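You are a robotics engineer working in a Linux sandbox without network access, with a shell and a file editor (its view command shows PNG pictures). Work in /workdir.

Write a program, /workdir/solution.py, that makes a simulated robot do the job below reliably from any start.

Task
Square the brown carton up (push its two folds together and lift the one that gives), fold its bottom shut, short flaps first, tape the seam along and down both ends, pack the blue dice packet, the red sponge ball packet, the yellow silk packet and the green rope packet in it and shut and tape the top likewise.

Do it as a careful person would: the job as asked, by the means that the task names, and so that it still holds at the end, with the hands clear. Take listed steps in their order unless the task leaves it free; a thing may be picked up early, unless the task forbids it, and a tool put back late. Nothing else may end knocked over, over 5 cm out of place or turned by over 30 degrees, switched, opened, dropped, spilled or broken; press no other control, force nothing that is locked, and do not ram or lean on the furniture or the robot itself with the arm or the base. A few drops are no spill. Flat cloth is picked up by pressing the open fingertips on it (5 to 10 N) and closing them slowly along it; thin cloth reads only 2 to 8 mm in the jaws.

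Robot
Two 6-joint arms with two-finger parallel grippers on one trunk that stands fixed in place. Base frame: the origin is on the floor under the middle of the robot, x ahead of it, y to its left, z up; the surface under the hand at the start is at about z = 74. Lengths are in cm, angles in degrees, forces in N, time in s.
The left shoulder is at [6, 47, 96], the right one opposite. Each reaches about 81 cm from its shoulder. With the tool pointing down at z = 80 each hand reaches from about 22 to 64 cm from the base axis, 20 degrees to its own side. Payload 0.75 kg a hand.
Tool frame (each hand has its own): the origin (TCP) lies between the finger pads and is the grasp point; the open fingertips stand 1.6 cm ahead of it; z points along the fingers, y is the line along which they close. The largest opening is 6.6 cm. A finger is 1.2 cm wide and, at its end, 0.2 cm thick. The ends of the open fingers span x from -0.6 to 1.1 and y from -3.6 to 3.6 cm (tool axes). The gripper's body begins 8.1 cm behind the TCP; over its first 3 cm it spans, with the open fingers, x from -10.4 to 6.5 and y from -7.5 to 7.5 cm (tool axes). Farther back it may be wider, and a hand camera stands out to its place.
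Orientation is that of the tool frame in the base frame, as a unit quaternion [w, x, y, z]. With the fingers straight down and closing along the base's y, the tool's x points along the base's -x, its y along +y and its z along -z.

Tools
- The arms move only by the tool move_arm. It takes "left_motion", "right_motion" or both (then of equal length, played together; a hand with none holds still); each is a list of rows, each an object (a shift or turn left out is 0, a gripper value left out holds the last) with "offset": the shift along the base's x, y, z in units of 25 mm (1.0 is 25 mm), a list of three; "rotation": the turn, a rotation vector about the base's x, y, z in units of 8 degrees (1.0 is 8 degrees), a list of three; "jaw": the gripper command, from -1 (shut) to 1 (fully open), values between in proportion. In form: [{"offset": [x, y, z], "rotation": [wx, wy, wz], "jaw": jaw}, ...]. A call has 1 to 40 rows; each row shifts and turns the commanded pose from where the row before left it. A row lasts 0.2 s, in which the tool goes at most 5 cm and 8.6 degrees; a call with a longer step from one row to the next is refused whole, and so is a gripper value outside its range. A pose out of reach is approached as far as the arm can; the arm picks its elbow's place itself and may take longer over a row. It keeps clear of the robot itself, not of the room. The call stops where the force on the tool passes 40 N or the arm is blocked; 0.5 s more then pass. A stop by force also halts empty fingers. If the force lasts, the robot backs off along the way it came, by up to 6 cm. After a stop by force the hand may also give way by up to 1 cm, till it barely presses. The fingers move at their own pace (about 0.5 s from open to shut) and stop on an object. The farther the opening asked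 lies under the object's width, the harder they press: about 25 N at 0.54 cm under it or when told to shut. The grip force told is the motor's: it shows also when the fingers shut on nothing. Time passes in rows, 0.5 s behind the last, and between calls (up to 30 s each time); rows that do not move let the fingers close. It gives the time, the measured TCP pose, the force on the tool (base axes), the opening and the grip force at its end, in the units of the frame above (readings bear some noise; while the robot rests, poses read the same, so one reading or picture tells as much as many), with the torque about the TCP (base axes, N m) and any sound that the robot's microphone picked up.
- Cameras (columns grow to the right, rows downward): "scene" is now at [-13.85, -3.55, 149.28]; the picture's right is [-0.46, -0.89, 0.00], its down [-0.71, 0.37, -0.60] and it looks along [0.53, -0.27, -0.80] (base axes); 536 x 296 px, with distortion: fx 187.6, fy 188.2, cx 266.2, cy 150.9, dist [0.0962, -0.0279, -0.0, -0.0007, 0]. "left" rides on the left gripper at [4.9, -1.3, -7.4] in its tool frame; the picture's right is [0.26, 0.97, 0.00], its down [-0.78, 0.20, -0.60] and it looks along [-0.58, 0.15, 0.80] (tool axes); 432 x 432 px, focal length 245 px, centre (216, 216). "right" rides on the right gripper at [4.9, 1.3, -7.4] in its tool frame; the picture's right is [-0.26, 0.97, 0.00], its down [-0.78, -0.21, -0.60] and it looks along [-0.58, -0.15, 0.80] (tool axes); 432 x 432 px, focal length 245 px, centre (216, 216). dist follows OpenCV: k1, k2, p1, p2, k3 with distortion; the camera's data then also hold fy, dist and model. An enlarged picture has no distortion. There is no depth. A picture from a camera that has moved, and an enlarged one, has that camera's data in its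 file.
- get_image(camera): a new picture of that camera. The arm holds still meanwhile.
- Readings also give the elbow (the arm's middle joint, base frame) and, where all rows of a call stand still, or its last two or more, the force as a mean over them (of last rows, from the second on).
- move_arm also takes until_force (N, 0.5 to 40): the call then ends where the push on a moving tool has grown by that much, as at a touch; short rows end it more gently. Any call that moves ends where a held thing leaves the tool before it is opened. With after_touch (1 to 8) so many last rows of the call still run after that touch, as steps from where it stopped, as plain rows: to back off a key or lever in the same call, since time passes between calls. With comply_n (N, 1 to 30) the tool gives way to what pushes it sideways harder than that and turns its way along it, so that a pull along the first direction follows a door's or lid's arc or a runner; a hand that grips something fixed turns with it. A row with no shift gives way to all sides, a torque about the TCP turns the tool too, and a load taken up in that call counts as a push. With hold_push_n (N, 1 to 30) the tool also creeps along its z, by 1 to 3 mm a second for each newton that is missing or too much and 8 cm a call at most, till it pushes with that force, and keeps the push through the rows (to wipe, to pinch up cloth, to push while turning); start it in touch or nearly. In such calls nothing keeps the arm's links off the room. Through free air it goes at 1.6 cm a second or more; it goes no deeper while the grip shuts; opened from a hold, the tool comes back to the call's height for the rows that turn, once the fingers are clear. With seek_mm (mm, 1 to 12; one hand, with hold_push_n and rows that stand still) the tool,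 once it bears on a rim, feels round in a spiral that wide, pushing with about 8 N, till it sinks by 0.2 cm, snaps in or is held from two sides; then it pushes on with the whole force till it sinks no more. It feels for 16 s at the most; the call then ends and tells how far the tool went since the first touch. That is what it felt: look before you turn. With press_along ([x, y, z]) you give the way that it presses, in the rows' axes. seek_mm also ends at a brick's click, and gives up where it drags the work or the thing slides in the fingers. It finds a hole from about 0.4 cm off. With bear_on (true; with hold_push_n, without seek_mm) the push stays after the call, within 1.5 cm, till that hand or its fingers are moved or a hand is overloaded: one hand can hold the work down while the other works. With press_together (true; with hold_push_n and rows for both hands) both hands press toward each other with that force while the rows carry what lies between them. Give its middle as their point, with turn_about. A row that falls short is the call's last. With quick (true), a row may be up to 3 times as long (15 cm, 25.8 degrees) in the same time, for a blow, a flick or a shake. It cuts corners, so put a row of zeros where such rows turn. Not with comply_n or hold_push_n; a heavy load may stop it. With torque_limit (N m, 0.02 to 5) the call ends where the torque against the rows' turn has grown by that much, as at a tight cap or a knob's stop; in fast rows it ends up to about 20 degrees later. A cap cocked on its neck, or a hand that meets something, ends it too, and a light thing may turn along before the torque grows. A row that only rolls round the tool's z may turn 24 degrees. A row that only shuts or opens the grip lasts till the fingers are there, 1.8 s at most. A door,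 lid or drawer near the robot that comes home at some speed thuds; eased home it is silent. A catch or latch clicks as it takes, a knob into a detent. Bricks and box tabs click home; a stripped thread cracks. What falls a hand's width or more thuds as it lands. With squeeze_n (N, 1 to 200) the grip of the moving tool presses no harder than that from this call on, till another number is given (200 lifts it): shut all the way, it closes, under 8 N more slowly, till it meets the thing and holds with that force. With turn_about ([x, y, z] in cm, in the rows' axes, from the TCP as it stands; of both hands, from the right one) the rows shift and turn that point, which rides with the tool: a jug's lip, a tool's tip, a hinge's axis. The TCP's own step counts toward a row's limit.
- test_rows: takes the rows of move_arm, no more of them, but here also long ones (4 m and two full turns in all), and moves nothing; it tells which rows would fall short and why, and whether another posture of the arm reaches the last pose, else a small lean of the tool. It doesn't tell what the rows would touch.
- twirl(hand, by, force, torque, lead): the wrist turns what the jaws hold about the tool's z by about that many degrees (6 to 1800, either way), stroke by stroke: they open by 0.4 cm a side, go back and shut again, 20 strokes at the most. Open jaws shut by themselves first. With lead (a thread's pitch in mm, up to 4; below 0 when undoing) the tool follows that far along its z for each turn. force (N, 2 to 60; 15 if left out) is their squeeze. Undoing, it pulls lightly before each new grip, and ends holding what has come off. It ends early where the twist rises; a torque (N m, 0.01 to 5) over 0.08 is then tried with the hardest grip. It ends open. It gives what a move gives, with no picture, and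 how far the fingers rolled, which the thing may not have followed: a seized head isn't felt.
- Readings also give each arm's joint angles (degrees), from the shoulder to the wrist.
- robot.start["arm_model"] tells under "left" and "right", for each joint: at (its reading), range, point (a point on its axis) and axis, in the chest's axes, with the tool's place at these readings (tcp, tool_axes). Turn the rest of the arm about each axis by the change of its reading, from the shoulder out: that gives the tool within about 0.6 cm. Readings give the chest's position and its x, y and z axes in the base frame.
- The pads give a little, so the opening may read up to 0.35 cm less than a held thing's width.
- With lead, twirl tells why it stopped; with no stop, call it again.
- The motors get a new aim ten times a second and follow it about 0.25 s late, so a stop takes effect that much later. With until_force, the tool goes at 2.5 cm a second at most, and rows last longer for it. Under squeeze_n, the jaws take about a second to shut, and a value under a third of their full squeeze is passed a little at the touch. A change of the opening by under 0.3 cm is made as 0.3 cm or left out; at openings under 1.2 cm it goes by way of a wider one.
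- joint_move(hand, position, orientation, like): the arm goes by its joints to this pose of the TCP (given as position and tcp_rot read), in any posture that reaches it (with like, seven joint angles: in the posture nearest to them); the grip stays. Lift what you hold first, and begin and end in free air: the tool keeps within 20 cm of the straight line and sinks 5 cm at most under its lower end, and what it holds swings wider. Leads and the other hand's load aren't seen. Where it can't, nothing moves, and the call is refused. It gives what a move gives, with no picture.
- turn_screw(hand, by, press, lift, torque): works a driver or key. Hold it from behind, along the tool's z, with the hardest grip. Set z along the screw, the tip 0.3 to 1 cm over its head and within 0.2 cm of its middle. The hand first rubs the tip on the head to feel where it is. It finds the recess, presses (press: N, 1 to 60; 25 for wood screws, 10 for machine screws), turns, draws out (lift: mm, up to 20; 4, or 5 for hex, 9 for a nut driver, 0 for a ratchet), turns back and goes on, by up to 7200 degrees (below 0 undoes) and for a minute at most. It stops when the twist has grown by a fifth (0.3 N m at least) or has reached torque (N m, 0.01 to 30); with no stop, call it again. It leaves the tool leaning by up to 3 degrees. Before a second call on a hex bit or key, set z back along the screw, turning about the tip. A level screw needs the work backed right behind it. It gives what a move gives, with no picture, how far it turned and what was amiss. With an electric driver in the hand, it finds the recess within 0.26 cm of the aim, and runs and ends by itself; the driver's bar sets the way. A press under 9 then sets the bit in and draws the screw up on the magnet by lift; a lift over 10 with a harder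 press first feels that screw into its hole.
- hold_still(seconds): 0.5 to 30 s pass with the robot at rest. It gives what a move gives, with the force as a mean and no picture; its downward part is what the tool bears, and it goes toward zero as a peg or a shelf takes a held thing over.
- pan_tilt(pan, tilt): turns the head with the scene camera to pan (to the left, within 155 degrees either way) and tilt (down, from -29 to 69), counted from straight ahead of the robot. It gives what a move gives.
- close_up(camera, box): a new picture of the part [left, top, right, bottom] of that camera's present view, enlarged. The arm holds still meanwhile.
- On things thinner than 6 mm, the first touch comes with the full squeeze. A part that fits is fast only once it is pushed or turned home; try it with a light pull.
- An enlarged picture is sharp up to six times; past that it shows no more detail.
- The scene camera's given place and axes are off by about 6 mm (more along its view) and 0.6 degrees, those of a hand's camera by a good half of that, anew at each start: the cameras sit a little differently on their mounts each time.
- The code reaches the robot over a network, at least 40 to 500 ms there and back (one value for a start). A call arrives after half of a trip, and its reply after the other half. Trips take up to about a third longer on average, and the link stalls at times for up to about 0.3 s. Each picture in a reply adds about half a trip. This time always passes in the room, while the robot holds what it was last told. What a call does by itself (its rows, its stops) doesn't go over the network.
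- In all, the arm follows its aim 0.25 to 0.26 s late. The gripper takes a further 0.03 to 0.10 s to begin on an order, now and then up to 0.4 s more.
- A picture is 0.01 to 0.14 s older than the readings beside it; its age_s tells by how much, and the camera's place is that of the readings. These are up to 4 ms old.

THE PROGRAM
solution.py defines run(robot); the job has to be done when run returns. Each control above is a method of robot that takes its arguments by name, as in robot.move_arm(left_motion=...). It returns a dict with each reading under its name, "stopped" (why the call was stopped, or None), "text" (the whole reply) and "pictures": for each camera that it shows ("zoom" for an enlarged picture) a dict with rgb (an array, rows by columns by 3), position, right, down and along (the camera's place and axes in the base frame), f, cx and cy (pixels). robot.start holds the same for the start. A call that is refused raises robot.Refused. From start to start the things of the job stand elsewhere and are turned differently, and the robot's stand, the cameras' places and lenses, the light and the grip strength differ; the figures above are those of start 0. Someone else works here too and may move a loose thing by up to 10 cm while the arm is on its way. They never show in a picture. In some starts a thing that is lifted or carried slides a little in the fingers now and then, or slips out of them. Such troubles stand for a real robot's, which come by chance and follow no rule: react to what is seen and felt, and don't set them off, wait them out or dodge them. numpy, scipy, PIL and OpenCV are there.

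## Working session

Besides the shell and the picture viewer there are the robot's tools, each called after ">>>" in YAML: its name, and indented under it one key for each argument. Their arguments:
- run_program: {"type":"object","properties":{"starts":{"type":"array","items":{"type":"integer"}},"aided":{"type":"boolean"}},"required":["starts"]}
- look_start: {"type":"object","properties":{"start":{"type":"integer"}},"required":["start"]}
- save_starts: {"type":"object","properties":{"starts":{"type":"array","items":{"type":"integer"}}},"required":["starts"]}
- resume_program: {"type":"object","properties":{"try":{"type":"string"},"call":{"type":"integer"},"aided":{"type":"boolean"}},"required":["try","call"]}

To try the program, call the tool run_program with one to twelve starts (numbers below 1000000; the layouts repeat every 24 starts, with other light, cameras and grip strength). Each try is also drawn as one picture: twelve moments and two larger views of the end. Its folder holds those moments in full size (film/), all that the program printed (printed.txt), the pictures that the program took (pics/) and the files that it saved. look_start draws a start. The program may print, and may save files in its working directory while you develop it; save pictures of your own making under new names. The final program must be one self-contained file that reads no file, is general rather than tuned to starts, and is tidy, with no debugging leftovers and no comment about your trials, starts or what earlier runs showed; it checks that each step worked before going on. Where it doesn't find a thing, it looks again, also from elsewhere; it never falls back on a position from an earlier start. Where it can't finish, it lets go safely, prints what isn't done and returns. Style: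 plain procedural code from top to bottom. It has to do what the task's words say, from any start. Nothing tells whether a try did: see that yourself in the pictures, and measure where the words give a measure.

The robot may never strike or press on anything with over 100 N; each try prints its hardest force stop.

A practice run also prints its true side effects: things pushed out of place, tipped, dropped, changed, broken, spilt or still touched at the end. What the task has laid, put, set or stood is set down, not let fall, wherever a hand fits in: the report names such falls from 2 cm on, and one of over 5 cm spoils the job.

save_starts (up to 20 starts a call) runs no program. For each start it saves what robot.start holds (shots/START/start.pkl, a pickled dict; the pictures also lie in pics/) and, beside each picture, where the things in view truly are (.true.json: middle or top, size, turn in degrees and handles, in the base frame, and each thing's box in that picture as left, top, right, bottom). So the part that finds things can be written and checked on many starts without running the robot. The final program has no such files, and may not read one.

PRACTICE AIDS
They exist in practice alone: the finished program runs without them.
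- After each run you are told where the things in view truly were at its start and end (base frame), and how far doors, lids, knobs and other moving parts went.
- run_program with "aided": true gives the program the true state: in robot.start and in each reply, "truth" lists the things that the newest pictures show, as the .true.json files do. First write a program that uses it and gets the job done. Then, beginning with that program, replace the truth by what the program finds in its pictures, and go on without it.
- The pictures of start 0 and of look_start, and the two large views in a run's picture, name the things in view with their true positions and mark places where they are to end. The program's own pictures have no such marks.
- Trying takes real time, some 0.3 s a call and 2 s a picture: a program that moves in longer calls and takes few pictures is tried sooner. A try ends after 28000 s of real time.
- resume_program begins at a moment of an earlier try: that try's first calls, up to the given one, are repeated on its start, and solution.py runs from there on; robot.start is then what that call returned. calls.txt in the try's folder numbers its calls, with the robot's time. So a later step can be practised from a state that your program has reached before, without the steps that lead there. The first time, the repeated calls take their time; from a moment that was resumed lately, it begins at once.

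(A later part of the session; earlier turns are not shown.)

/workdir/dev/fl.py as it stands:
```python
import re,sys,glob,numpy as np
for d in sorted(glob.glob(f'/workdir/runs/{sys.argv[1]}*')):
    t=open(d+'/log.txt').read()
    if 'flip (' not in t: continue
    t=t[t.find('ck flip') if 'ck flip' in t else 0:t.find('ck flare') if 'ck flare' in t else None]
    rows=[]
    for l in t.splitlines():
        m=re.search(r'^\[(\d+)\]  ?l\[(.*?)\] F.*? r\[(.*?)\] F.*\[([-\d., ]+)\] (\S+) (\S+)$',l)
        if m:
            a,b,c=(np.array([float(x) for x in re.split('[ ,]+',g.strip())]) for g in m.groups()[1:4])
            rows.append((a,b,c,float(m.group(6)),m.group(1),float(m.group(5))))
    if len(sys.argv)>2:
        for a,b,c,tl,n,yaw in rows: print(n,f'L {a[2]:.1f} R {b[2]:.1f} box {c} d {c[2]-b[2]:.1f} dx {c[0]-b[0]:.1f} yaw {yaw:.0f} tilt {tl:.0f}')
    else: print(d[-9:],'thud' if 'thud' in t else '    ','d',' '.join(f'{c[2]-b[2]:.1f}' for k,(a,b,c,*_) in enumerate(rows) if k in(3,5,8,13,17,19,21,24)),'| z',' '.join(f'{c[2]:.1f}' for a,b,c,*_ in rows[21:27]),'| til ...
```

>>> run_program:
  starts: [129,132,157,155,125,141,143,122,127,120,126,142]
  aided: true

```text
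start 129: the program ran to its end; ended at 1182 s after 584 calls; force stops 6, the hardest at 42 N; side effects: none; picture: runs/173_start129/film.png
truly, at the start (base frame, cm): blue dice packet middle [61.9, 8.3, 76.0], turned 106.0 degrees; brown carton inside top [43.5, -22.0, 81.8], turned -90.0 degrees; red sponge ball packet middle [56.8, 1.5, 76.5], turned 101.0 degrees; yellow silk packet middle [49.2, 4.8, 75.8], turned 105.0 degrees; green rope packet middle [44.1, -0.5, 76.3], turned 100.0 degrees; brown carton back bottom flap middle [39.1, -37.0, 75.1], turned to 0.0 degrees (shut 90.0, open 0.0); brown carton back wall middle [48.0, -37.0, 75.1], turned to 178.0 degrees (shut 90.0, open 0.0); brown carton front bottom flap middle [39.1, -22.0, 74.2], turned to 0.0 degrees (shut 90.0, open 0.0); brown carton left bottom flap middle [39.5, -18.5, 74.8], turned to 0.0 degrees (shut 90.0, open 0.0); brown carton back top flap middle [56.9, -37.0, 75.1], turned to 0.0 degrees (shut 90.0, open 0.0); brown carton left wall middle [48.0, -18.5, 74.8], turned to 2.0 degrees (shut 90.0, open 0.0); brown carton front top flap middle [56.9, -22.0, 74.2], turned to 0.0 degrees (shut 90.0, open 0.0); brown carton left top flap middle [56.5, -18.5, 74.8], turned to 0.0 degrees (shut 90.0, open 0.0); red tape gun middle [56.0, -58.0, 76.9], turned 10.0 degrees
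truly, at the end (base frame, cm): brown carton middle [40.1, -31.4, 79.2], turned 171.0 degrees; blue dice packet middle [61.9, 8.3, 76.0], turned 106.0 degrees; red sponge ball packet middle [56.8, 1.5, 76.5], turned 101.0 degrees; yellow silk packet middle [49.2, 4.8, 75.8], turned 105.0 degrees; green rope packet middle [44.1, -0.5, 76.3], turned 100.0 degrees; brown carton front top flap middle [40.7, -27.8, 85.6], turned to 70.8 degrees (shut 90.0, open 0.0); brown carton right top flap middle [30.2, -22.0, 87.7], turned to 0.0 degrees (shut 90.0, open 0.0); red tape gun middle [44.7, -61.5, 76.9], turned 4.0 degrees; brown carton right wall middle [30.2, -21.9, 79.2], turned to 88.5 degrees (shut 90.0, open 0.0); brown carton left top flap middle [52.3, -25.6, 87.7], turned to -0.1 degrees (shut 90.0, open 0.0); brown carton front bottom flap middle [40.8, -27.6, 74.2], turned to 90.1 degrees (shut 90.0, open 0.0); brown carton back top flap middle [42.3, -16.2, 88.1], turned to 0.9 degrees (shut 90.0, open 0.0); brown carton right bottom flap middle [34.0, -22.5, 74.6], turned to 90.9 degrees (shut 90.0, open 0.0); brown carton left wall middle [52.3, -25.6, 79.2], turned to 88.5 degrees (shut 90.0, open 0.0); brown carton left bottom flap middle [48.5, -25.1, 74.7], turned to 92.2 degrees (shut 90.0, open 0.0); brown carton back wall middle [42.3, -16.2, 79.2], turned to 91.5 degrees (shut 90.0, open 0.0)
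truly, parts that move: brown carton back bottom flap turns from 90 (shut) to 0 (open) degrees: 0 at the start, -2 to 90.9 on the way, 90.2 at the end; brown carton back wall turns from 90 (shut) to 0 (open) degrees: 178 at the start, 45 to 178 on the way, 91.5 at the end; brown carton front bottom flap turns from 90 (shut) to 0 (open) degrees: 0 at the start, -2 to 90.8 on the way, 90.1 at the end; brown carton left bottom flap turns from 90 (shut) to 0 (open) degrees: 0 at the start, 0 to 172 on the way, 92.2 at the end; brown carton back top flap turns from 90 (shut) to 0 (open) degrees: 0 at the start, -3.1 to 8.2 on the way, 0.9 at the end; brown carton left wall turns from 90 (shut) to 0 (open) degrees: 2 at the start, 2 to 135 on the way, 88.5 at the end; brown carton front top flap turns from 90 (shut) to 0 (open) degrees: 0 at the start, 0 to 120.8 on the way, 70.8 at the end; brown carton left top flap turns from 90 (shut) to 0 (open) degrees: 0 at the start, -0.1 to 0 on the way, -0.1 at the end

start 132: the program ran to its end; ended at 2135 s after 1234 calls; force stops 0; side effects: none; picture: runs/173_start132/film.png
truly, at the start (base frame, cm): blue dice packet middle [40.1, 4.6, 76.0], turned -84.0 degrees; brown carton inside top [47.4, -20.3, 81.8], turned -102.0 degrees; red sponge ball packet middle [46.3, 10.5, 76.5], turned -89.0 degrees; yellow silk packet middle [53.2, 5.8, 75.8], turned -85.0 degrees; green rope packet middle [59.1, 10.1, 76.3], turned -90.0 degrees; brown carton front bottom flap middle [43.0, -19.3, 74.2], turned to 0.0 degrees (shut 90.0, open 0.0); brown carton left bottom flap middle [44.1, -16.0, 74.8], turned to 0.0 degrees (shut 90.0, open 0.0); brown carton back bottom flap middle [40.0, -34.0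, 75.1], turned to 0.0 degrees (shut 90.0, open 0.0); brown carton left wall middle [52.4, -17.7, 74.8], turned to 2.0 degrees (shut 90.0, open 0.0); brown carton back wall middle [48.7, -35.8, 75.1], turned to 178.0 degrees (shut 90.0, open 0.0); brown carton left top flap middle [60.8, -19.5, 74.8], turned to 0.0 degrees (shut 90.0, open 0.0); brown carton front top flap middle [60.4, -23.0, 74.2], turned to 0.0 degrees (shut 90.0, open 0.0); brown carton back top flap middle [57.4, -37.6, 75.1], turned to 0.0 degrees (shut 90.0, open 0.0); stock tray middle [49.5, 7.6, 74.6], turned -87.0 degrees
truly, at the end (base frame, cm): brown carton middle [38.9, -23.7, 79.2], turned 171.0 degrees; brown carton inside top [40.1, -16.1, 74.8], turned 171.0 degrees; green rope packet middle [34.3, -19.0, 76.4], turned 170.0 degrees; brown carton front top flap middle [39.5, -19.9, 84.3], turned to 89.9 degrees (shut 90.0, open 0.0); brown carton right top flap middle [33.0, -15.1, 83.9], turned to 90.0 degrees (shut 90.0, open 0.0); red tape gun middle [54.5, -57.7, 76.9], turned -1.0 degrees; brown carton right wall middle [29.3, -14.3, 79.2], turned to 91.6 degrees (shut 90.0, open 0.0); brown carton front bottom flap middle [39.5, -19.9, 74.2], turned to 90.0 degrees (shut 90.0, open 0.0)
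truly, parts that move: brown carton front bottom flap turns from 90 (shut) to 0 (open) degrees: 0 at the start, -2.7 to 90.5 on the way, 90 at the end; brown carton left bottom flap turns from 90 (shut) to 0 (open) degrees: 0 at the start, 0 to 169.9 on the way, 89.7 at the end; brown carton back bottom flap turns from 90 (shut) to 0 (open) degrees: 0 at the start, -6.1 to 90.5 on the way, 90 at the end; brown carton left wall turns from 90 (shut) to 0 (open) degrees: 2 at the start, 2 to 135 on the way, 91.6 at the end; brown carton back wall turns from 90 (shut) to 0 (open) degrees: 178 at the start, 45 to 178 on the way, 88.4 at the end; brown carton left top flap turns from 90 (shut) to 0 (open) degrees: 0 at the start, 0 to 146.5 on the way, 90 at the end; brown carton front top flap turns from 90 (shut) to 0 (open) degrees: 0 at the start, -58.6 to 90.4 on the way, 89.9 at the end; brown carton back top flap turns from 90 (shut) to 0 (open) degrees: 0 at the start, -52.9 to 90.3 on the way, 90.3 at the end

start 157: the program ran to its end; ended at 2167 s after 1319 calls; force stops 0; side effects: none; picture: runs/173_start157/film.png
truly, at the start (base frame, cm): brown carton middle [39.6, -15.5, 74.2], turned -116.0 degrees; blue dice packet middle [47.8, 17.9, 76.0], turned 108.0 degrees; brown carton inside top [35.6, -13.6, 81.8], turned -116.0 degrees; red sponge ball packet middle [42.9, 10.9, 76.5], turned 102.0 degrees; yellow silk packet middle [35.2, 14.1, 75.8], turned 107.0 degrees; green rope packet middle [30.2, 8.7, 76.3], turned 102.0 degrees; brown carton left bottom flap middle [33.5, -8.6, 74.8], turned to 0.0 degrees (shut 90.0, open 0.0); brown carton front bottom flap middle [31.6, -11.6, 74.2], turned to 0.0 degrees (shut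 90.0, open 0.0); stock tray middle [39.2, 13.1, 74.6], turned 105.0 degrees; brown carton left wall middle [41.1, -12.4, 74.8], turned to 2.0 degrees (shut 90.0, open 0.0); brown carton back bottom flap middle [25.0, -25.1, 75.1], turned to 0.0 degrees (shut 90.0, open 0.0); brown carton back wall middle [32.9, -29.0, 75.1], turned to 178.0 degrees (shut 90.0, open 0.0); brown carton left top flap middle [48.7, -16.2, 74.8], turned to 0.0 degrees (shut 90.0, open 0.0); brown carton front top flap middle [47.5, -19.5, 74.2], turned to 0.0 degrees (shut 90.0, open 0.0); brown carton back top flap middle [40.9, -32.9, 75.1], turned to 0.0 degrees (shut 90.0, open 0.0)
truly, at the end (base frame, cm): brown carton middle [39.3, -24.2, 79.2], turned 168.0 degrees; blue dice packet middle [46.6, -21.3, 76.1], turned 168.0 degrees; red tape gun middle [48.5, -46.8, 76.9], turned -2.0 degrees; brown carton front top flap middle [40.1, -20.5, 84.3], turned to 89.9 degrees (shut 90.0, open 0.0); red t-shirt middle [59.4, 42.6, 79.0], its own corners (two of the hem, then the upper outer ends) [[55.1, 32.8, 74.6], [56.9, 36.0, 74.5], [63.4, 33.0, 77.4], [61.9, 33.0, 74.8]], the middle of its top edge [61.6, 48.4, 82.3], 12% lying open; brown carton right top flap middle [33.9, -15.4, 83.9], turned to 90.0 degrees (shut 90.0, open 0.0); washing basket middle [60.0, 43.0, 78.2], turned 180.0 degrees; brown carton left top flap middle [48.4, -18.2, 83.9], turned to 90.0 degrees (shut 90.0, open 0.0)
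truly, parts that move: brown carton left bottom flap turns from 90 (shut) to 0 (open) degrees: 0 at the start, 0 to 170.6 on the way, 89.7 at the end; brown carton front bottom flap turns from 90 (shut) to 0 (open) degrees: 0 at the start, -1.9 to 90.4 on the way, 90 at the end; brown carton left wall turns from 90 (shut) to 0 (open) degrees: 2 at the start, 2 to 135 on the way, 91.7 at the end; brown carton back bottom flap turns from 90 (shut) to 0 (open) degrees: 0 at the start, -4.6 to 90.5 on the way, 90 at the end; brown carton back wall turns from 90 (shut) to 0 (open) degrees: 178 at the start, 45 to 178 on the way, 88.3 at the end; brown carton left top flap turns from 90 (shut) to 0 (open) degrees: 0 at the start, 0 to 146.4 on the way, 90 at the end; brown carton front top flap turns from 90 (shut) to 0 (open) degrees: 0 at the start, -59.7 to 90.3 on the way, 89.9 at the end; brown carton back top flap turns from 90 (shut) to 0 (open) degrees: 0 at the start, -53.1 to 90.4 on the way, 90.3 at the end

start 155: the program ran to its end; ended at 2415 s after 1265 calls; force stops 0; side effects: none; picture: runs/173_start155/film.png
truly, at the start (base frame, cm): brown carton middle [44.5, -8.9, 74.2], turned -76.0 degrees; blue dice packet middle [61.8, 18.2, 76.0], turned 80.0 degrees; brown carton inside top [40.1, -10.0, 81.8], turned -76.0 degrees; red sponge ball packet middle [54.2, 14.4, 76.5], turned 75.0 degrees; yellow silk packet middle [49.0, 20.8, 75.8], turned 79.0 degrees; green rope packet middle [42.0, 18.3, 76.3], turned 74.0 degrees; brown carton back bottom flap middle [39.5, -25.7, 75.1], turned to 0.0 degrees (shut 90.0, open 0.0); brown carton front bottom flap middle [35.8, -11.1, 74.2], turned to 0.0 degrees (shut 90.0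, open 0.0); brown carton left bottom flap middle [35.4, -7.6, 74.8], turned to 0.0 degrees (shut 90.0, open 0.0); brown carton back wall middle [48.2, -23.5, 75.1], turned to 178.0 degrees (shut 90.0, open 0.0); brown carton left wall middle [43.6, -5.5, 74.8], turned to 2.0 degrees (shut 90.0, open 0.0); brown carton back top flap middle [56.8, -21.3, 75.1], turned to 0.0 degrees (shut 90.0, open 0.0); brown carton front top flap middle [53.1, -6.7, 74.2], turned to 0.0 degrees (shut 90.0, open 0.0); brown carton left top flap middle [51.8, -3.4, 74.8], turned to 0.0 degrees (shut 90.0, open 0.0); stock tray middle [52.0, 18.0, 74.6], turned 77.0 degrees; red tape gun middle [54.7, -42.8, 76.9], turned 23.0 degrees
truly, at the end (base frame, cm): brown carton middle [39.8, -23.7, 79.2], turned 169.0 degrees; blue dice packet middle [46.2, -20.7, 76.1], turned 169.0 degrees; brown carton inside top [41.3, -16.2, 74.8], turned 169.0 degrees; brown carton front top flap middle [40.6, -19.9, 84.3], turned to 89.9 degrees (shut 90.0, open 0.0); red tape gun middle [55.3, -43.3, 76.9], turned 17.0 degrees; brown carton right top flap middle [34.0, -14.6, 83.9], turned to 90.0 degrees (shut 90.0, open 0.0); brown carton left top flap middle [48.4, -17.6, 83.9], turned to 90.1 degrees (shut 90.0, open 0.0); brown carton right wall middle [30.2, -13.9, 79.2], turned to 88.6 degrees (shut 90.0, open 0.0)
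truly, parts that move: brown carton back bottom flap turns from 90 (shut) to 0 (open) degrees: 0 at the start, -12.8 to 90.7 on the way, 90 at the end; brown carton front bottom flap turns from 90 (shut) to 0 (open) degrees: 0 at the start, -2 to 90.8 on the way, 90 at the end; brown carton left bottom flap turns from 90 (shut) to 0 (open) degrees: 0 at the start, 0 to 169.5 on the way, 89.7 at the end; brown carton back wall turns from 90 (shut) to 0 (open) degrees: 178 at the start, 45 to 178 on the way, 91.4 at the end; brown carton left wall turns from 90 (shut) to 0 (open) degrees: 2 at the start, 2 to 135 on the way, 88.6 at the end; brown carton back top flap turns from 90 (shut) to 0 (open) degrees: 0 at the start, -58.3 to 90.3 on the way, 90.3 at the end; brown carton front top flap turns from 90 (shut) to 0 (open) degrees: 0 at the start, -63.1 to 90.4 on the way, 89.9 at the end; brown carton left top flap turns from 90 (shut) to 0 (open) degrees: 0 at the start, 0 to 146.5 on the way, 90.1 at the end

start 125: the program ran to its end; ended at 2069 s after 1200 calls; force stops 1, the hardest at 40 N; side effects: none; picture: runs/173_start125/film.png
truly, at the start (base frame, cm): blue dice packet middle [40.4, 16.1, 76.0], turned -93.0 degrees; brown carton inside top [42.6, -9.0, 81.8], turned -96.0 degrees; red sponge ball packet middle [47.4, 20.9, 76.5], turned -98.0 degrees; yellow silk packet middle [53.4, 15.3, 75.8], turned -94.0 degrees; green rope packet middle [60.0, 18.7, 76.3], turned -99.0 degrees; brown carton front bottom flap middle [38.2, -8.5, 74.2], turned to 0.0 degrees (shut 90.0, open 0.0); brown carton left bottom flap middle [39.0, -5.1, 74.8], turned to 0.0 degrees (shut 90.0, open 0.0); brown carton back bottom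 flap middle [36.8, -23.4, 75.1], turned to 0.0 degrees (shut 90.0, open 0.0); brown carton left wall middle [47.4, -5.9, 74.8], turned to 2.0 degrees (shut 90.0, open 0.0); brown carton back wall middle [45.6, -24.3, 75.1], turned to 178.0 degrees (shut 90.0, open 0.0); stock tray middle [50.1, 17.6, 74.6], turned -96.0 degrees; brown carton left top flap middle [55.9, -6.7, 74.8], turned to 0.0 degrees (shut 90.0, open 0.0); brown carton front top flap middle [55.9, -10.3, 74.2], turned to 0.0 degrees (shut 90.0, open 0.0); brown carton back top flap middle [54.5, -25.2, 75.1], turned to 0.0 degrees (shut 90.0, open 0.0)
truly, at the end (base frame, cm): brown carton middle [41.4, -23.0, 79.2], turned 169.0 degrees; brown carton inside top [42.9, -15.5, 74.8], turned 169.0 degrees; green rope packet middle [36.7, -18.0, 76.4], turned 171.0 degrees; brown carton front top flap middle [42.1, -19.3, 84.3], turned to 90.1 degrees (shut 90.0, open 0.0); red tape gun middle [55.4, -42.8, 76.9], turned 3.0 degrees; brown carton right top flap middle [35.6, -14.0, 83.9], turned to 90.0 degrees (shut 90.0, open 0.0); brown carton right wall middle [31.8, -13.3, 79.2], turned to 89.2 degrees (shut 90.0, open 0.0); brown carton left top flap middle [50.0, -16.9, 83.9], turned to 90.0 degrees (shut 90.0, open 0.0)
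truly, parts that move: brown carton front bottom flap turns from 90 (shut) to 0 (open) degrees: 0 at the start, -2.8 to 90.7 on the way, 90 at the end; brown carton left bottom flap turns from 90 (shut) to 0 (open) degrees: 0 at the start, 0 to 168.8 on the way, 89.7 at the end; brown carton back bottom flap turns from 90 (shut) to 0 (open) degrees: 0 at the start, -7.7 to 90.7 on the way, 90 at the end; brown carton left wall turns from 90 (shut) to 0 (open) degrees: 2 at the start, 2 to 135 on the way, 89.2 at the end; brown carton back wall turns from 90 (shut) to 0 (open) degrees: 178 at the start, 45 to 178 on the way, 90.8 at the end; brown carton left top flap turns from 90 (shut) to 0 (open) degrees: 0 at the start, 0 to 146.5 on the way, 90 at the end; brown carton front top flap turns from 90 (shut) to 0 (open) degrees: 0 at the start, -59.5 to 90.4 on the way, 90.1 at the end; brown carton back top flap turns from 90 (shut) to 0 (open) degrees: 0 at the start, -52.2 to 90.3 on the way, 90.3 at the end

start 141: the program ran to its end; ended at 1981 s after 1162 calls; force stops 0; side effects: none; picture: runs/173_start141/film.png
truly, at the start (base frame, cm): brown carton middle [37.4, -4.2, 74.2], turned -88.0 degrees; blue dice packet middle [34.2, 18.6, 76.0], turned -86.0 degrees; brown carton inside top [33.0, -4.3, 81.8], turned -88.0 degrees; red sponge ball packet middle [40.6, 24.3, 76.5], turned -91.0 degrees; yellow silk packet middle [47.3, 19.4, 75.8], turned -87.0 degrees; green rope packet middle [53.5, 23.5, 76.3], turned -92.0 degrees; stock tray middle [43.7, 21.3, 74.6], turned -89.0 degrees; brown carton back wall middle [38.0, -19.1, 75.1], turned to 178.0 degrees (shut 90.0, open 0.0); brown carton front bottom flap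 middle [28.5, -4.5, 74.2], turned to 0.0 degrees (shut 90.0, open 0.0); brown carton back bottom flap middle [29.1, -19.5, 75.1], turned to 0.0 degrees (shut 90.0, open 0.0); brown carton left wall middle [37.3, -0.7, 74.8], turned to 2.0 degrees (shut 90.0, open 0.0); brown carton left bottom flap middle [28.8, -1.0, 74.8], turned to 0.0 degrees (shut 90.0, open 0.0); brown carton front top flap middle [46.3, -3.8, 74.2], turned to 0.0 degrees (shut 90.0, open 0.0); brown carton back top flap middle [46.8, -18.8, 75.1], turned to 0.0 degrees (shut 90.0, open 0.0); brown carton left top flap middle [45.8, -0.3, 74.8], turned to 0.0 degrees (shut 90.0, open 0.0); red tape gun middle [44.3, -37.6, 76.9], turned 12.0 degrees
truly, at the end (base frame, cm): brown carton middle [39.3, -24.0, 79.2], turned 166.0 degrees; green rope packet middle [35.3, -18.3, 76.4], turned 163.0 degrees; red tape gun middle [44.4, -37.4, 76.9], turned 10.0 degrees; brown carton front top flap middle [40.2, -20.3, 84.3], turned to 90.3 degrees (shut 90.0, open 0.0); red t-shirt middle [59.4, 52.7, 79.0], its own corners (two of the hem, then the upper outer ends) [[55.1, 42.8, 74.6], [56.9, 46.0, 74.5], [63.4, 43.0, 77.4], [61.9, 43.0, 74.8]], the middle of its top edge [61.6, 58.5, 82.3], 12% lying open; brown carton right top flap middle [33.9, -14.6, 83.9], turned to 90.0 degrees (shut 90.0, open 0.0); washing basket middle [60.0, 53.0, 78.2], turned -180.0 degrees; brown carton left top flap middle [48.1, -18.3, 83.9], turned to 90.0 degrees (shut 90.0, open 0.0); stock tray middle [43.6, 21.3, 74.6], turned -89.0 degrees; brown carton right wall middle [30.2, -13.8, 79.2], turned to 88.5 degrees (shut 90.0, open 0.0); brown carton back top flap middle [41.8, -12.7, 84.3], turned to 90.3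 degrees (shut 90.0, open 0.0)
truly, parts that move: brown carton back wall turns from 90 (shut) to 0 (open) degrees: 178 at the start, 45 to 178 on the way, 91.5 at the end; brown carton front bottom flap turns from 90 (shut) to 0 (open) degrees: 0 at the start, -2.1 to 90.7 on the way, 90 at the end; brown carton back bottom flap turns from 90 (shut) to 0 (open) degrees: 0 at the start, -5.2 to 90.6 on the way, 90 at the end; brown carton left wall turns from 90 (shut) to 0 (open) degrees: 2 at the start, 2 to 135 on the way, 88.5 at the end; brown carton left bottom flap turns from 90 (shut) to 0 (open) degrees: 0 at the start, 0 to 172 on the way, 89.7 at the end; brown carton front top flap turns from 90 (shut) to 0 (open) degrees: 0 at the start, -65.3 to 90.4 on the way, 90.3 at the end; brown carton back top flap turns from 90 (shut) to 0 (open) degrees: 0 at the start, -53.5 to 90.4 on the way, 90.3 at the end; brown carton left top flap turns from 90 (shut) to 0 (open) degrees: 0 at the start, 0 to 146.6 on the way, 90 at the end

start 143: the program ran to its end; ended at 2554 s after 1282 calls; force stops 0; side effects: none; picture: runs/173_start143/film.png
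truly, at the start (base frame, cm): brown carton middle [41.7, -7.6, 74.2], turned -88.0 degrees; blue dice packet middle [35.8, 16.3, 76.0], turned -88.0 degrees; brown carton inside top [37.2, -7.8, 81.8], turned -88.0 degrees; red sponge ball packet middle [42.4, 21.7, 76.5], turned -93.0 degrees; yellow silk packet middle [48.9, 16.6, 75.8], turned -89.0 degrees; green rope packet middle [55.2, 20.5, 76.3], turned -94.0 degrees; brown carton back wall middle [42.3, -22.6, 75.1], turned to 178.0 degrees (shut 90.0, open 0.0); stock tray middle [45.4, 18.6, 74.6], turned -91.0 degrees; brown carton back bottom flap middle [33.4, -23.0, 75.1], turned to 0.0 degrees (shut 90.0, open 0.0); brown carton front bottom flap middle [32.8, -8.0, 74.2], turned to 0.0 degrees (shut 90.0, open 0.0); brown carton left wall middle [41.6, -4.1, 74.8], turned to 2.0 degrees (shut 90.0, open 0.0); brown carton left bottom flap middle [33.1, -4.5, 74.8], turned to 0.0 degrees (shut 90.0, open 0.0); brown carton back top flap middle [51.2, -22.2, 75.1], turned to 0.0 degrees (shut 90.0, open 0.0); brown carton front top flap middle [50.6, -7.3, 74.2], turned to 0.0 degrees (shut 90.0, open 0.0); brown carton left top flap middle [50.0, -3.8, 74.8], turned to 0.0 degrees (shut 90.0, open 0.0); red tape gun middle [49.0, -40.8, 76.9], turned 22.0 degrees
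truly, at the end (base frame, cm): brown carton middle [38.1, -23.1, 79.2], turned 166.0 degrees; brown carton inside top [39.9, -15.7, 74.8], turned 166.0 degrees; green rope packet middle [33.9, -17.8, 76.4], turned 167.0 degrees; red tape gun middle [49.4, -41.4, 76.9], turned 16.0 degrees; brown carton front top flap middle [39.0, -19.4, 84.3], turned to 89.8 degrees (shut 90.0, open 0.0); brown carton right top flap middle [32.7, -13.9, 83.9], turned to 90.0 degrees (shut 90.0, open 0.0); brown carton left top flap middle [47.0, -17.4, 83.9], turned to 90.1 degrees (shut 90.0, open 0.0); red t-shirt middle [64.4, 47.6, 79.0], its own corners (two of the hem, then the upper outer ends) [[60.1, 37.8, 74.6], [61.9, 41.0, 74.5], [68.4, 38.0, 77.4], [66.9, 38.0, 74.8]], the middle of its top edge [66.6, 53.4, 82.3], 12% lying open
truly, parts that move: brown carton back wall turns from 90 (shut) to 0 (open) degrees: 178 at the start, 45 to 178 on the way, 90.8 at the end; brown carton back bottom flap turns from 90 (shut) to 0 (open) degrees: 0 at the start, -8.5 to 91 on the way, 90 at the end; brown carton front bottom flap turns from 90 (shut) to 0 (open) degrees: 0 at the start, -1.9 to 91 on the way, 90 at the end; brown carton left wall turns from 90 (shut) to 0 (open) degrees: 2 at the start, 2 to 135 on the way, 89.2 at the end; brown carton left bottom flap turns from 90 (shut) to 0 (open) degrees: 0 at the start, 0 to 171.1 on the way, 89.7 at the end; brown carton back top flap turns from 90 (shut) to 0 (open) degrees: 0 at the start, -53.6 to 90.3 on the way, 90.3 at the end; brown carton front top flap turns from 90 (shut) to 0 (open) degrees: 0 at the start, -56.8 to 90.4 on the way, 89.8 at the end; brown carton left top flap turns from 90 (shut) to 0 (open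) degrees: 0 at the start, 0 to 146.5 on the way, 90.1 at the end

start 122: the program ran to its end; ended at 2865 s after 1482 calls; force stops 0; side effects: none; picture: runs/173_start122/film.png
truly, at the start (base frame, cm): brown carton middle [48.9, -1.5, 74.2], turned -88.0 degrees; blue dice packet middle [40.9, 21.2, 76.0], turned -82.0 degrees; brown carton inside top [44.5, -1.7, 81.8], turned -88.0 degrees; red sponge ball packet middle [46.9, 27.3, 76.5], turned -87.0 degrees; yellow silk packet middle [53.9, 22.9, 75.8], turned -83.0 degrees; green rope packet middle [59.7, 27.4, 76.3], turned -88.0 degrees; stock tray middle [50.1, 24.5, 74.6], turned -85.0 degrees; brown carton front bottom flap middle [40.1, -1.9, 74.2], turned to 0.0 degrees (shut 90.0, open 0.0); brown carton left bottom flap middle [40.3, 1.7, 74.8], turned to 0.0 degrees (shut 90.0, open 0.0); brown carton back bottom flap middle [40.7, -16.8, 75.1], turned to 0.0 degrees (shut 90.0, open 0.0); brown carton left wall middle [48.8, 2.0, 74.8], turned to 2.0 degrees (shut 90.0, open 0.0); brown carton back wall middle [49.6, -16.5, 75.1], turned to 178.0 degrees (shut 90.0, open 0.0); brown carton left top flap middle [57.3, 2.4, 74.8], turned to 0.0 degrees (shut 90.0, open 0.0); brown carton front top flap middle [57.8, -1.1, 74.2], turned to 0.0 degrees (shut 90.0, open 0.0); brown carton back top flap middle [58.5, -16.1, 75.1], turned to 0.0 degrees (shut 90.0, open 0.0)
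truly, at the end (base frame, cm): brown carton middle [39.8, -23.4, 79.2], turned 168.0 degrees; green rope packet middle [35.2, -18.1, 76.4], turned 167.0 degrees; brown carton front top flap middle [40.6, -19.7, 84.3], turned to 90.1 degrees (shut 90.0, open 0.0); brown carton right top flap middle [34.1, -14.2, 83.9], turned to 90.0 degrees (shut 90.0, open 0.0); red tape gun middle [53.8, -36.2, 76.9], turned 15.0 degrees; brown carton left top flap middle [48.5, -17.5, 83.9], turned to 90.0 degrees (shut 90.0, open 0.0); brown carton right wall middle [30.4, -13.5, 79.2], turned to 89.2 degrees (shut 90.0, open 0.0)
truly, parts that move: brown carton front bottom flap turns from 90 (shut) to 0 (open) degrees: 0 at the start, -2.2 to 90.8 on the way, 90 at the end; brown carton left bottom flap turns from 90 (shut) to 0 (open) degrees: 0 at the start, 0 to 171 on the way, 89.7 at the end; brown carton back bottom flap turns from 90 (shut) to 0 (open) degrees: 0 at the start, -7.6 to 90.7 on the way, 90 at the end; brown carton left wall turns from 90 (shut) to 0 (open) degrees: 2 at the start, 2 to 135 on the way, 89.2 at the end; brown carton back wall turns from 90 (shut) to 0 (open) degrees: 178 at the start, 45 to 178 on the way, 90.8 at the end; brown carton left top flap turns from 90 (shut) to 0 (open) degrees: 0 at the start, 0 to 146.4 on the way, 90 at the end; brown carton front top flap turns from 90 (shut) to 0 (open) degrees: 0 at the start, -61.2 to 90.3 on the way, 90.1 at the end; brown carton back top flap turns from 90 (shut) to 0 (open) degrees: 0 at the start, -52.8 to 90.3 on the way, 90.3 at the end

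start 127: the program ran to its end; ended at 2196 s after 1128 calls; force stops 0; side effects: none; picture: runs/173_start127/film.png
truly, at the start (base frame, cm): blue dice packet middle [58.5, 12.1, 76.0], turned 92.0 degrees; brown carton inside top [38.5, -17.0, 81.8], turned -90.0 degrees; red sponge ball packet middle [51.8, 6.7, 76.5], turned 87.0 degrees; yellow silk packet middle [45.3, 11.9, 75.8], turned 91.0 degrees; green rope packet middle [39.0, 8.1, 76.3], turned 86.0 degrees; brown carton front bottom flap middle [34.1, -17.0, 74.2], turned to 0.0 degrees (shut 90.0, open 0.0); brown carton back bottom flap middle [34.1, -32.0, 75.1], turned to 0.0 degrees (shut 90.0, open 0.0); brown carton left bottom flap middle [34.5, -13.5, 74.8], turned to 0.0 degrees (shut 90.0, open 0.0); brown carton back wall middle [43.0, -32.0, 75.1], turned to 178.0 degrees (shut 90.0, open 0.0); brown carton left wall middle [43.0, -13.5, 74.8], turned to 2.0 degrees (shut 90.0, open 0.0); brown carton front top flap middle [51.9, -17.0, 74.2], turned to 0.0 degrees (shut 90.0, open 0.0); brown carton left top flap middle [51.5, -13.5, 74.8], turned to 0.0 degrees (shut 90.0, open 0.0); brown carton back top flap middle [51.9, -32.0, 75.1], turned to 0.0 degrees (shut 90.0, open 0.0); stock tray middle [48.9, 9.8, 74.6], turned 89.0 degrees; red tape gun middle [51.0, -53.0, 76.9], turned 10.0 degrees
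truly, at the end (base frame, cm): brown carton middle [38.6, -23.5, 79.2], turned 166.0 degrees; blue dice packet middle [45.0, -21.1, 76.1], turned 169.0 degrees; red tape gun middle [51.2, -53.2, 76.9], turned 4.0 degrees; brown carton front top flap middle [39.5, -19.8, 84.3], turned to 89.8 degrees (shut 90.0, open 0.0); brown carton right top flap middle [33.2, -14.2, 83.9], turned to 90.0 degrees (shut 90.0, open 0.0); brown carton left top flap middle [47.5, -17.9, 83.9], turned to 90.1 degrees (shut 90.0, open 0.0)
truly, parts that move: brown carton front bottom flap turns from 90 (shut) to 0 (open) degrees: 0 at the start, -1.9 to 90.8 on the way, 90 at the end; brown carton back bottom flap turns from 90 (shut) to 0 (open) degrees: 0 at the start, -3.7 to 90.8 on the way, 90 at the end; brown carton left bottom flap turns from 90 (shut) to 0 (open) degrees: 0 at the start, 0 to 170.6 on the way, 89.7 at the end; brown carton back wall turns from 90 (shut) to 0 (open) degrees: 178 at the start, 45 to 178 on the way, 90.8 at the end; brown carton left wall turns from 90 (shut) to 0 (open) degrees: 2 at the start, 2 to 135 on the way, 89.2 at the end; brown carton front top flap turns from 90 (shut) to 0 (open) degrees: 0 at the start, -55.8 to 90.3 on the way, 89.8 at the end; brown carton left top flap turns from 90 (shut) to 0 (open) degrees: 0 at the start, 0 to 146.6 on the way, 90.1 at the end; brown carton back top flap turns from 90 (shut) to 0 (open) degrees: 0 at the start, -52.8 to 90.3 on the way, 90.3 at the end

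start 120: the program ran to its end; ended at 2420 s after 1175 calls; force stops 0; side effects: none; picture: runs/173_start120/film.png
truly, at the start (base frame, cm): brown carton middle [41.4, -26.1, 74.2], turned -71.0 degrees; blue dice packet middle [30.9, 4.9, 76.0], turned -96.0 degrees; brown carton inside top [37.2, -27.6, 81.8], turned -71.0 degrees; red sponge ball packet middle [38.2, 9.2, 76.5], turned -101.0 degrees; yellow silk packet middle [43.9, 3.2, 75.8], turned -97.0 degrees; green rope packet middle [50.7, 6.2, 76.3], turned -102.0 degrees; brown carton back bottom flap middle [37.9, -43.2, 75.1], turned to 0.0 degrees (shut 90.0, open 0.0); stock tray middle [40.7, 5.8, 74.6], turned -99.0 degrees; brown carton back wall middle [46.3, -40.3, 75.1], turned to 178.0 degrees (shut 90.0, open 0.0); brown carton back top flap middle [54.7, -37.4, 75.1], turned to 0.0 degrees (shut 90.0, open 0.0); red tape gun middle [48.2, -57.3, 76.9], turned 7.0 degrees; brown carton front bottom flap middle [33.0, -29.0, 74.2], turned to 0.0 degrees (shut 90.0, open 0.0); brown carton left bottom flap middle [32.3, -25.5, 74.8], turned to 0.0 degrees (shut 90.0, open 0.0); brown carton left wall middle [40.3, -22.8, 74.8], turned to 2.0 degrees (shut 90.0, open 0.0); brown carton front top flap middle [49.8, -23.2, 74.2], turned to 0.0 degrees (shut 90.0, open 0.0); brown carton left top flap middle [48.3, -20.0, 74.8], turned to 0.0 degrees (shut 90.0, open 0.0)
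truly, at the end (base frame, cm): brown carton middle [37.6, -23.5, 79.2], turned 166.0 degrees; brown carton inside top [39.4, -16.1, 74.8], turned 166.0 degrees; green rope packet middle [33.3, -18.1, 76.4], turned 166.0 degrees; red tape gun middle [48.1, -57.3, 76.9], turned 5.0 degrees; brown carton front top flap middle [38.5, -19.8, 84.3], turned to 89.9 degrees (shut 90.0, open 0.0); brown carton right top flap middle [32.1, -14.3, 83.9], turned to 90.0 degrees (shut 90.0, open 0.0); brown carton left top flap middle [46.4, -17.8, 83.9], turned to 90.1 degrees (shut 90.0, open 0.0); brown carton front bottom flap middle [38.5, -19.8, 74.2], turned to 90.0 degrees (shut 90.0, open 0.0); brown carton right wall middle [28.4, -13.4, 79.2], turned to 89.2 degrees (shut 90.0, open 0.0); brown carton back top flap middle [40.1, -12.3, 84.3], turned to 90.3 degrees (shut 90.0, open 0.0)
truly, parts that move: brown carton back bottom flap turns from 90 (shut) to 0 (open) degrees: 0 at the start, -5.8 to 91.3 on the way, 90 at the end; brown carton back wall turns from 90 (shut) to 0 (open) degrees: 178 at the start, 45 to 178 on the way, 90.8 at the end; brown carton back top flap turns from 90 (shut) to 0 (open) degrees: 0 at the start, -58.2 to 90.4 on the way, 90.3 at the end; brown carton front bottom flap turns from 90 (shut) to 0 (open) degrees: 0 at the start, -3.3 to 91.3 on the way, 90 at the end; brown carton left bottom flap turns from 90 (shut) to 0 (open) degrees: 0 at the start, 0 to 170.6 on the way, 89.7 at the end; brown carton left wall turns from 90 (shut) to 0 (open) degrees: 2 at the start, 2 to 135 on the way, 89.2 at the end; brown carton front top flap turns from 90 (shut) to 0 (open) degrees: 0 at the start, -60 to 90.4 on the way, 89.9 at the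 end; brown carton left top flap turns from 90 (shut) to 0 (open) degrees: 0 at the start, 0 to 146.5 on the way, 90.1 at the end

start 126: the program ran to its end; ended at 2379 s after 1268 calls; force stops 2, the hardest at 40 N; side effects: none; picture: runs/173_start126/film.png
truly, at the start (base frame, cm): brown carton middle [45.3, -10.4, 74.2], turned -117.0 degrees; blue dice packet middle [42.4, 29.5, 76.0], turned 178.0 degrees; brown carton inside top [41.3, -8.4, 81.8], turned -117.0 degrees; red sponge ball packet middle [47.4, 22.6, 76.5], turned 173.0 degrees; yellow silk packet middle [41.8, 16.4, 75.8], turned 177.0 degrees; green rope packet middle [45.3, 9.9, 76.3], turned 172.0 degrees; brown carton back bottom flap middle [30.5, -19.6, 75.1], turned to 0.0 degrees (shut 90.0, open 0.0); stock tray middle [44.1, 19.8, 74.6], turned 175.0 degrees; brown carton front bottom flap middle [37.4, -6.3, 74.2], turned to 0.0 degrees (shut 90.0, open 0.0); brown carton back wall middle [38.4, -23.7, 75.1], turned to 178.0 degrees (shut 90.0, open 0.0); brown carton left bottom flap middle [39.3, -3.4, 74.8], turned to 0.0 degrees (shut 90.0, open 0.0); brown carton left wall middle [46.9, -7.3, 74.8], turned to 2.0 degrees (shut 90.0, open 0.0); brown carton back top flap middle [46.3, -27.8, 75.1], turned to 0.0 degrees (shut 90.0, open 0.0); brown carton front top flap middle [53.2, -14.5, 74.2], turned to 0.0 degrees (shut 90.0, open 0.0); brown carton left top flap middle [54.4, -11.2, 74.8], turned to 0.0 degrees (shut 90.0, open 0.0); red tape gun middle [50.8, -43.2, 76.9], turned 8.0 degrees
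truly, at the end (base frame, cm): brown carton middle [40.9, -23.6, 79.2], turned 167.0 degrees; green rope packet middle [36.8, -18.4, 76.4], turned -11.0 degrees; red tape gun middle [50.9, -43.9, 76.9], turned 1.0 degrees; brown carton front top flap middle [41.8, -19.8, 84.3], turned to 89.9 degrees (shut 90.0, open 0.0); brown carton right top flap middle [35.3, -14.4, 83.9], turned to 90.0 degrees (shut 90.0, open 0.0); red t-shirt middle [64.4, 47.6, 79.0], its own corners (two of the hem, then the upper outer ends) [[60.1, 37.8, 74.6], [61.9, 41.0, 74.5], [68.4, 38.0, 77.4], [66.9, 38.0, 74.8]], the middle of its top edge [66.6, 53.4, 82.3], 12% lying open
truly, parts that move: brown carton back bottom flap turns from 90 (shut) to 0 (open) degrees: 0 at the start, -5.3 to 90.7 on the way, 90 at the end; brown carton front bottom flap turns from 90 (shut) to 0 (open) degrees: 0 at the start, -2 to 90.7 on the way, 90 at the end; brown carton back wall turns from 90 (shut) to 0 (open) degrees: 178 at the start, 45 to 178 on the way, 90.7 at the end; brown carton left bottom flap turns from 90 (shut) to 0 (open) degrees: 0 at the start, 0 to 169.1 on the way, 89.7 at the end; brown carton left wall turns from 90 (shut) to 0 (open) degrees: 2 at the start, 2 to 135 on the way, 89.3 at the end; brown carton back top flap turns from 90 (shut) to 0 (open) degrees: 0 at the start, -52.2 to 90.3 on the way, 90.3 at the end; brown carton front top flap turns from 90 (shut) to 0 (open) degrees: 0 at the start, -59.2 to 90.4 on the way, 89.9 at the end; brown carton left top flap turns from 90 (shut) to 0 (open) degrees: 0 at the start, 0 to 146.5 on the way, 90 at the end

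start 142: the program ran to its end; ended at 2301 s after 1171 calls; force stops 0; side effects: none; picture: runs/173_start142/film.png
truly, at the start (base frame, cm): brown carton middle [38.0, -12.0, 74.2], turned -90.0 degrees; blue dice packet middle [29.5, 15.0, 76.0], turned -87.0 degrees; brown carton inside top [33.5, -12.0, 81.8], turned -90.0 degrees; red sponge ball packet middle [36.0, 20.5, 76.5], turned -92.0 degrees; yellow silk packet middle [42.6, 15.5, 75.8], turned -88.0 degrees; green rope packet middle [48.8, 19.5, 76.3], turned -93.0 degrees; stock tray middle [39.0, 17.5, 74.6], turned -90.0 degrees; brown carton left bottom flap middle [29.5, -8.5, 74.8], turned to 0.0 degrees (shut 90.0, open 0.0); brown carton left wall middle [38.0, -8.5, 74.8], turned to 2.0 degrees (shut 90.0, open 0.0); brown carton front bottom flap middle [29.1, -12.0, 74.2], turned to 0.0 degrees (shut 90.0, open 0.0); brown carton left top flap middle [46.5, -8.5, 74.8], turned to 0.0 degrees (shut 90.0, open 0.0); brown carton front top flap middle [46.9, -12.0, 74.2], turned to 0.0 degrees (shut 90.0, open 0.0); brown carton back bottom flap middle [29.1, -27.0, 75.1], turned to 0.0 degrees (shut 90.0, open 0.0); brown carton back wall middle [38.0, -27.0, 75.1], turned to 178.0 degrees (shut 90.0, open 0.0); brown carton back top flap middle [46.9, -27.0, 75.1], turned to 0.0 degrees (shut 90.0, open 0.0)
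truly, at the end (base frame, cm): brown carton middle [39.8, -23.4, 79.2], turned 170.0 degrees; brown carton inside top [41.1, -15.8, 74.8], turned 170.0 degrees; green rope packet middle [35.6, -18.9, 76.4], turned 169.0 degrees; red tape gun middle [46.3, -48.5, 76.9], turned 3.0 degrees; brown carton front top flap middle [40.5, -19.6, 84.3], turned to 89.8 degrees (shut 90.0, open 0.0); red t-shirt middle [59.4, 42.6, 79.0], its own corners (two of the hem, then the upper outer ends) [[55.1, 32.8, 74.6], [56.9, 36.0, 74.5], [63.4, 33.0, 77.4], [61.9, 33.0, 74.8]], the middle of its top edge [61.6, 48.4, 82.3], 12% lying open; brown carton right top flap middle [34.1, -14.7, 83.9], turned to 90.0 degrees (shut 90.0, open 0.0); washing basket middle [60.0, 43.0, 78.2], turned 180.0 degrees; brown carton left top flap middle [48.6, -17.0, 83.9], turned to 90.0 degrees (shut 90.0, open 0.0)
truly, parts that move: brown carton left bottom flap turns from 90 (shut) to 0 (open) degrees: 0 at the start, 0 to 166.9 on the way, 89.7 at the end; brown carton left wall turns from 90 (shut) to 0 (open) degrees: 2 at the start, 2 to 135 on the way, 91.8 at the end; brown carton front bottom flap turns from 90 (shut) to 0 (open) degrees: 0 at the start, -2.1 to 90.4 on the way, 90 at the end; brown carton left top flap turns from 90 (shut) to 0 (open) degrees: 0 at the start, 0 to 146.4 on the way, 90 at the end; brown carton front top flap turns from 90 (shut) to 0 (open) degrees: 0 at the start, -59 to 90.3 on the way, 89.8 at the end; brown carton back bottom flap turns from 90 (shut) to 0 (open) degrees: 0 at the start, -4.4 to 90.4 on the way, 90 at the end; brown carton back wall turns from 90 (shut) to 0 (open) degrees: 178 at the start, 45 to 178 on the way, 88.2 at the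 end; brown carton back top flap turns from 90 (shut) to 0 (open) degrees: 0 at the start, -51.9 to 90.3 on the way, 90.3 at the end
```

```bash
cd /workdir; python3 dev/sm.py 173 | grep -v "held thing left\|: {\|tuck2.*MOVED\|short2.*MOVED\|let_gun_go\|'release'" | awk '/^==/{n=0} n++<7' | cut -c1-150; python3 dev/fl.py 173
```

```text
== 173_start120 square:67 stand:154 short:169 long:272 tape:306 flip:482 pack:573 short2:826 long2:921 tape2:980 end:1175
   pack [606] MOVED blue dice packet [30.9 4.9 76. ] [31.9, 7.8, 76.0] hand 8 ['pick', 'follow', 'move', 'call']
== 173_start122 square:86 stand:147 short:162 long:265 tape:299 flip:776 pack:887 short2:1130 long2:1225 tape2:1284 end:1482
   survey [64] yellow [54. 23.1 75.8] 89 err [0.1 0.2] -8
   tape (1,F)F
   pack [913] yellow [54. 23.2 75.8] 89 err [0.1 0.3] -8
== 173_start125 square:87 stand:142 short:157 long:260 tape:294 flip:473 pack:564 short2:825 long2:940 tape2:999 end:1200
   square [132] STOP row 5 (left hand): at 40 N call move
   pack [772] green [47.8 18. 76.3] 95 err [0.4 -0.2] 11
== 173_start126 square:87 stand:216 short:231 long:334 tape:368 flip:546 pack:637 short2:895 long2:1010 tape2:1069 end:1268
    [17] MOVED red sponge ball packet [47.4 22.6 76.5] [44.5, 23.6, 76.5] hand 25 ['calibrate', 'travel', 'move', 'call']
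   pack [676] STOP row 3 (left hand): at 40 N call move
== 173_start127 square:67 stand:124 short:139 long:206 tape:240 flip:421 pack:532 short2:775 long2:870 tape2:929 end:1128
== 173_start129 square:87 stand:141 short:156 long:259 tape:293 flip:473
   square [130] STOP row 4 (left hand): at 40 N call move
   flip [490] STOP row 3 (left hand): at 40 N call move
   flip [519] STOP row 5 (right hand): the arm was blocked (hand on something outside); the comman call move
   flip [530] STOP row 7 (right hand): at 41 N call move
   flip [549] box [35.9 -3.9 84.3] -106 fit 0.39 err [-5.3 19.9] 83 skew -1/-1 [2 1 -1 0] [0 0 71 1]
   flip [550] box [36. -3.7 84.3] -107 fit 0.43 err [-5.2 20.1] 82 skew -2/-1 [0 1 0 0] [0 0 71 1]
== 173_start132 square:87 stand:180 short:195 long:298 tape:332 flip:509 pack:620 short2:881 long2:976 tape2:1036 end:1234
   long2 [1035] box [32.2 -18.9 84.3] -10 fit 0.31 err [-8.1 -2.7] -1 skew 5/2 [90 91 27 41] [90 90 90 90]
   long2 [1036] box [31.7 -18.9 84.3] -10 fit 0.31 err [-8.6 -2.8] -1 skew 4/2 [92 90 26 42] [90 90 90 90]
== 173_start141 square:87 stand:143 short:158 long:261 tape:295 flip:475 pack:566 short2:809 long2:904 tape2:963 end:1162
== 173_start142 square:86 stand:129 short:144 long:247 tape:281 flip:461 pack:552 short2:795 long2:910 tape2:969 end:1171
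== 173_start143 square:87 stand:146 short:161 long:264 tape:298 flip:478 pack:589 short2:842 long2:937 tape2:996 end:1282
   pack [729] MOVED yellow silk packet [49. 16.5 75.8] [43.3, 16.7, 75.8] hand 7 ['pick', 'follow', 'move', 'call']
   pack [732] left sees yellow NOT FOUND
== 173_start155 square:87 stand:148 short:163 long:266 tape:300 flip:551 pack:642 short2:914 long2:1009 tape2:1068 end:1265
   tape (-1,F)F
   pack [756] MOVED yellow silk packet [36.1 -2.3 75.2] [41.2, -4.6, 75.2] hand 6 ['pick', 'follow', 'move', 'call']
   pack [757] MOVED yellow silk packet [41.2 -4.6 75.2] [42.2, -5.1, 75.2] hand 8 ['g', 'packet_near', 'hand_view', 'call']
   pack [757] right sees yellow [40.8 -1.6 75.2] 121 err [-1.4 3.5] -1
   pack [851] MOVED stock tray [51.7 18.1 74.6] [49.6, 18.2, 74.6] hand 12 ['draw_near', 'follow', 'move', 'call']
== 173_start157 square:86 stand:182 short:197 long:300 tape:334 flip:514 pack:605 short2:858 long2:953 tape2:1012 end:1319
   pack [693] MOVED yellow silk packet [35.3 13.7 75.8] [36.3, 9.3, 75.8] hand 7 ['pick', 'follow', 'move', 'call']
   tape2 (-1,F)F
_start120      d 1.8 1.8 1.9 0.8 -1.6 -1.9 -1.9 -1.9 | z 85.9 83.5 81.4 79.9 79.2 79.2 | tilt 93 94 94 96 97 92 90 | dx -0.3 -1.2 -0.1
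_start122      d 1.8 1.9 1.9 1.0 -1.3 -1.6 -1.6 -1.7 | z 86.3 83.7 81.5 80.0 79.2 79.2 | tilt 91 92 94 95 92 93 90 | dx -0.4 -1.4 -0.2
_start125      d 1.7 1.8 1.8 0.7 -1.3 -1.4 -1.4 -1.5 | z 86.6 83.9 81.8 80.2 79.2 79.2 | tilt 90 93 95 95 92 94 90 | dx -0.3 -1.0 0.1
_start126      d 1.7 1.7 1.8 0.7 -1.2 -1.5 -1.4 -1.4 | z 86.6 83.9 81.8 80.3 79.3 79.2 | tilt 92 93 94 95 94 94 90 | dx -0.3 -0.9 0.3
_start127      d 1.9 1.8 1.9 1.1 -0.7 -1.0 -0.9 -1.0 | z 87.0 84.3 82.2 80.8 79.7 79.2 | tilt 90 91 95 94 89 93 90 | dx 0.2 -0.8 0.2
_start129      d 1.8 1.7 1.4 -0.3 -2.2 -15.3 -8.7 -6.1 | z 79.2 79.2 79.2 79.2 79.2 79.2 | tilt 90 89 90 90 89 88 89 | dx -0.7 0.1 -0.4
_start132      d 1.7 1.8 1.8 1.1 -0.8 -1.3 -1.2 -1.3 | z 86.7 84.3 81.9 80.4 79.4 79.2 | tilt 92 94 96 95 89 92 90 | dx 1.2 -0.2 0.8
_start141      d 1.7 1.7 1.7 -0.1 -2.2 -2.0 -2.0 -2.0 | z 85.9 83.4 81.4 79.6 79.2 79.2 | tilt 92 94 95 96 98 91 90 | dx -1.1 -0.7 0.7
_start142      d 1.7 1.8 1.8 1.4 -0.6 -1.2 -1.2 -1.3 | z 86.8 84.1 82.0 80.5 79.5 79.2 | tilt 91 92 94 95 96 95 91 | dx 0.8 -0.9 0.0
_start143      d 1.7 1.7 1.7 0.9 -1.2 -1.6 -1.7 -1.6 | z 86.4 83.7 81.6 80.1 79.2 79.2 | tilt 91 93 96 95 91 93 90 | dx 0.0 -1.3 -0.2
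_start155      d 1.7 1.7 1.8 0.7 -1.7 -2.0 -2.1 -2.1 | z 85.9 83.3 81.2 79.6 79.2 79.2 | tilt 93 95 95 93 94 92 90 | dx -0.7 -1.7 -0.5
_start157      d 1.8 1.7 1.7 1.0 -1.2 -1.7 -1.7 -1.8 | z 86.2 83.6 81.5 80.0 79.2 79.2 | tilt 90 93 95 96 93 93 90 | dx 0.9 -0.6 0.4
```

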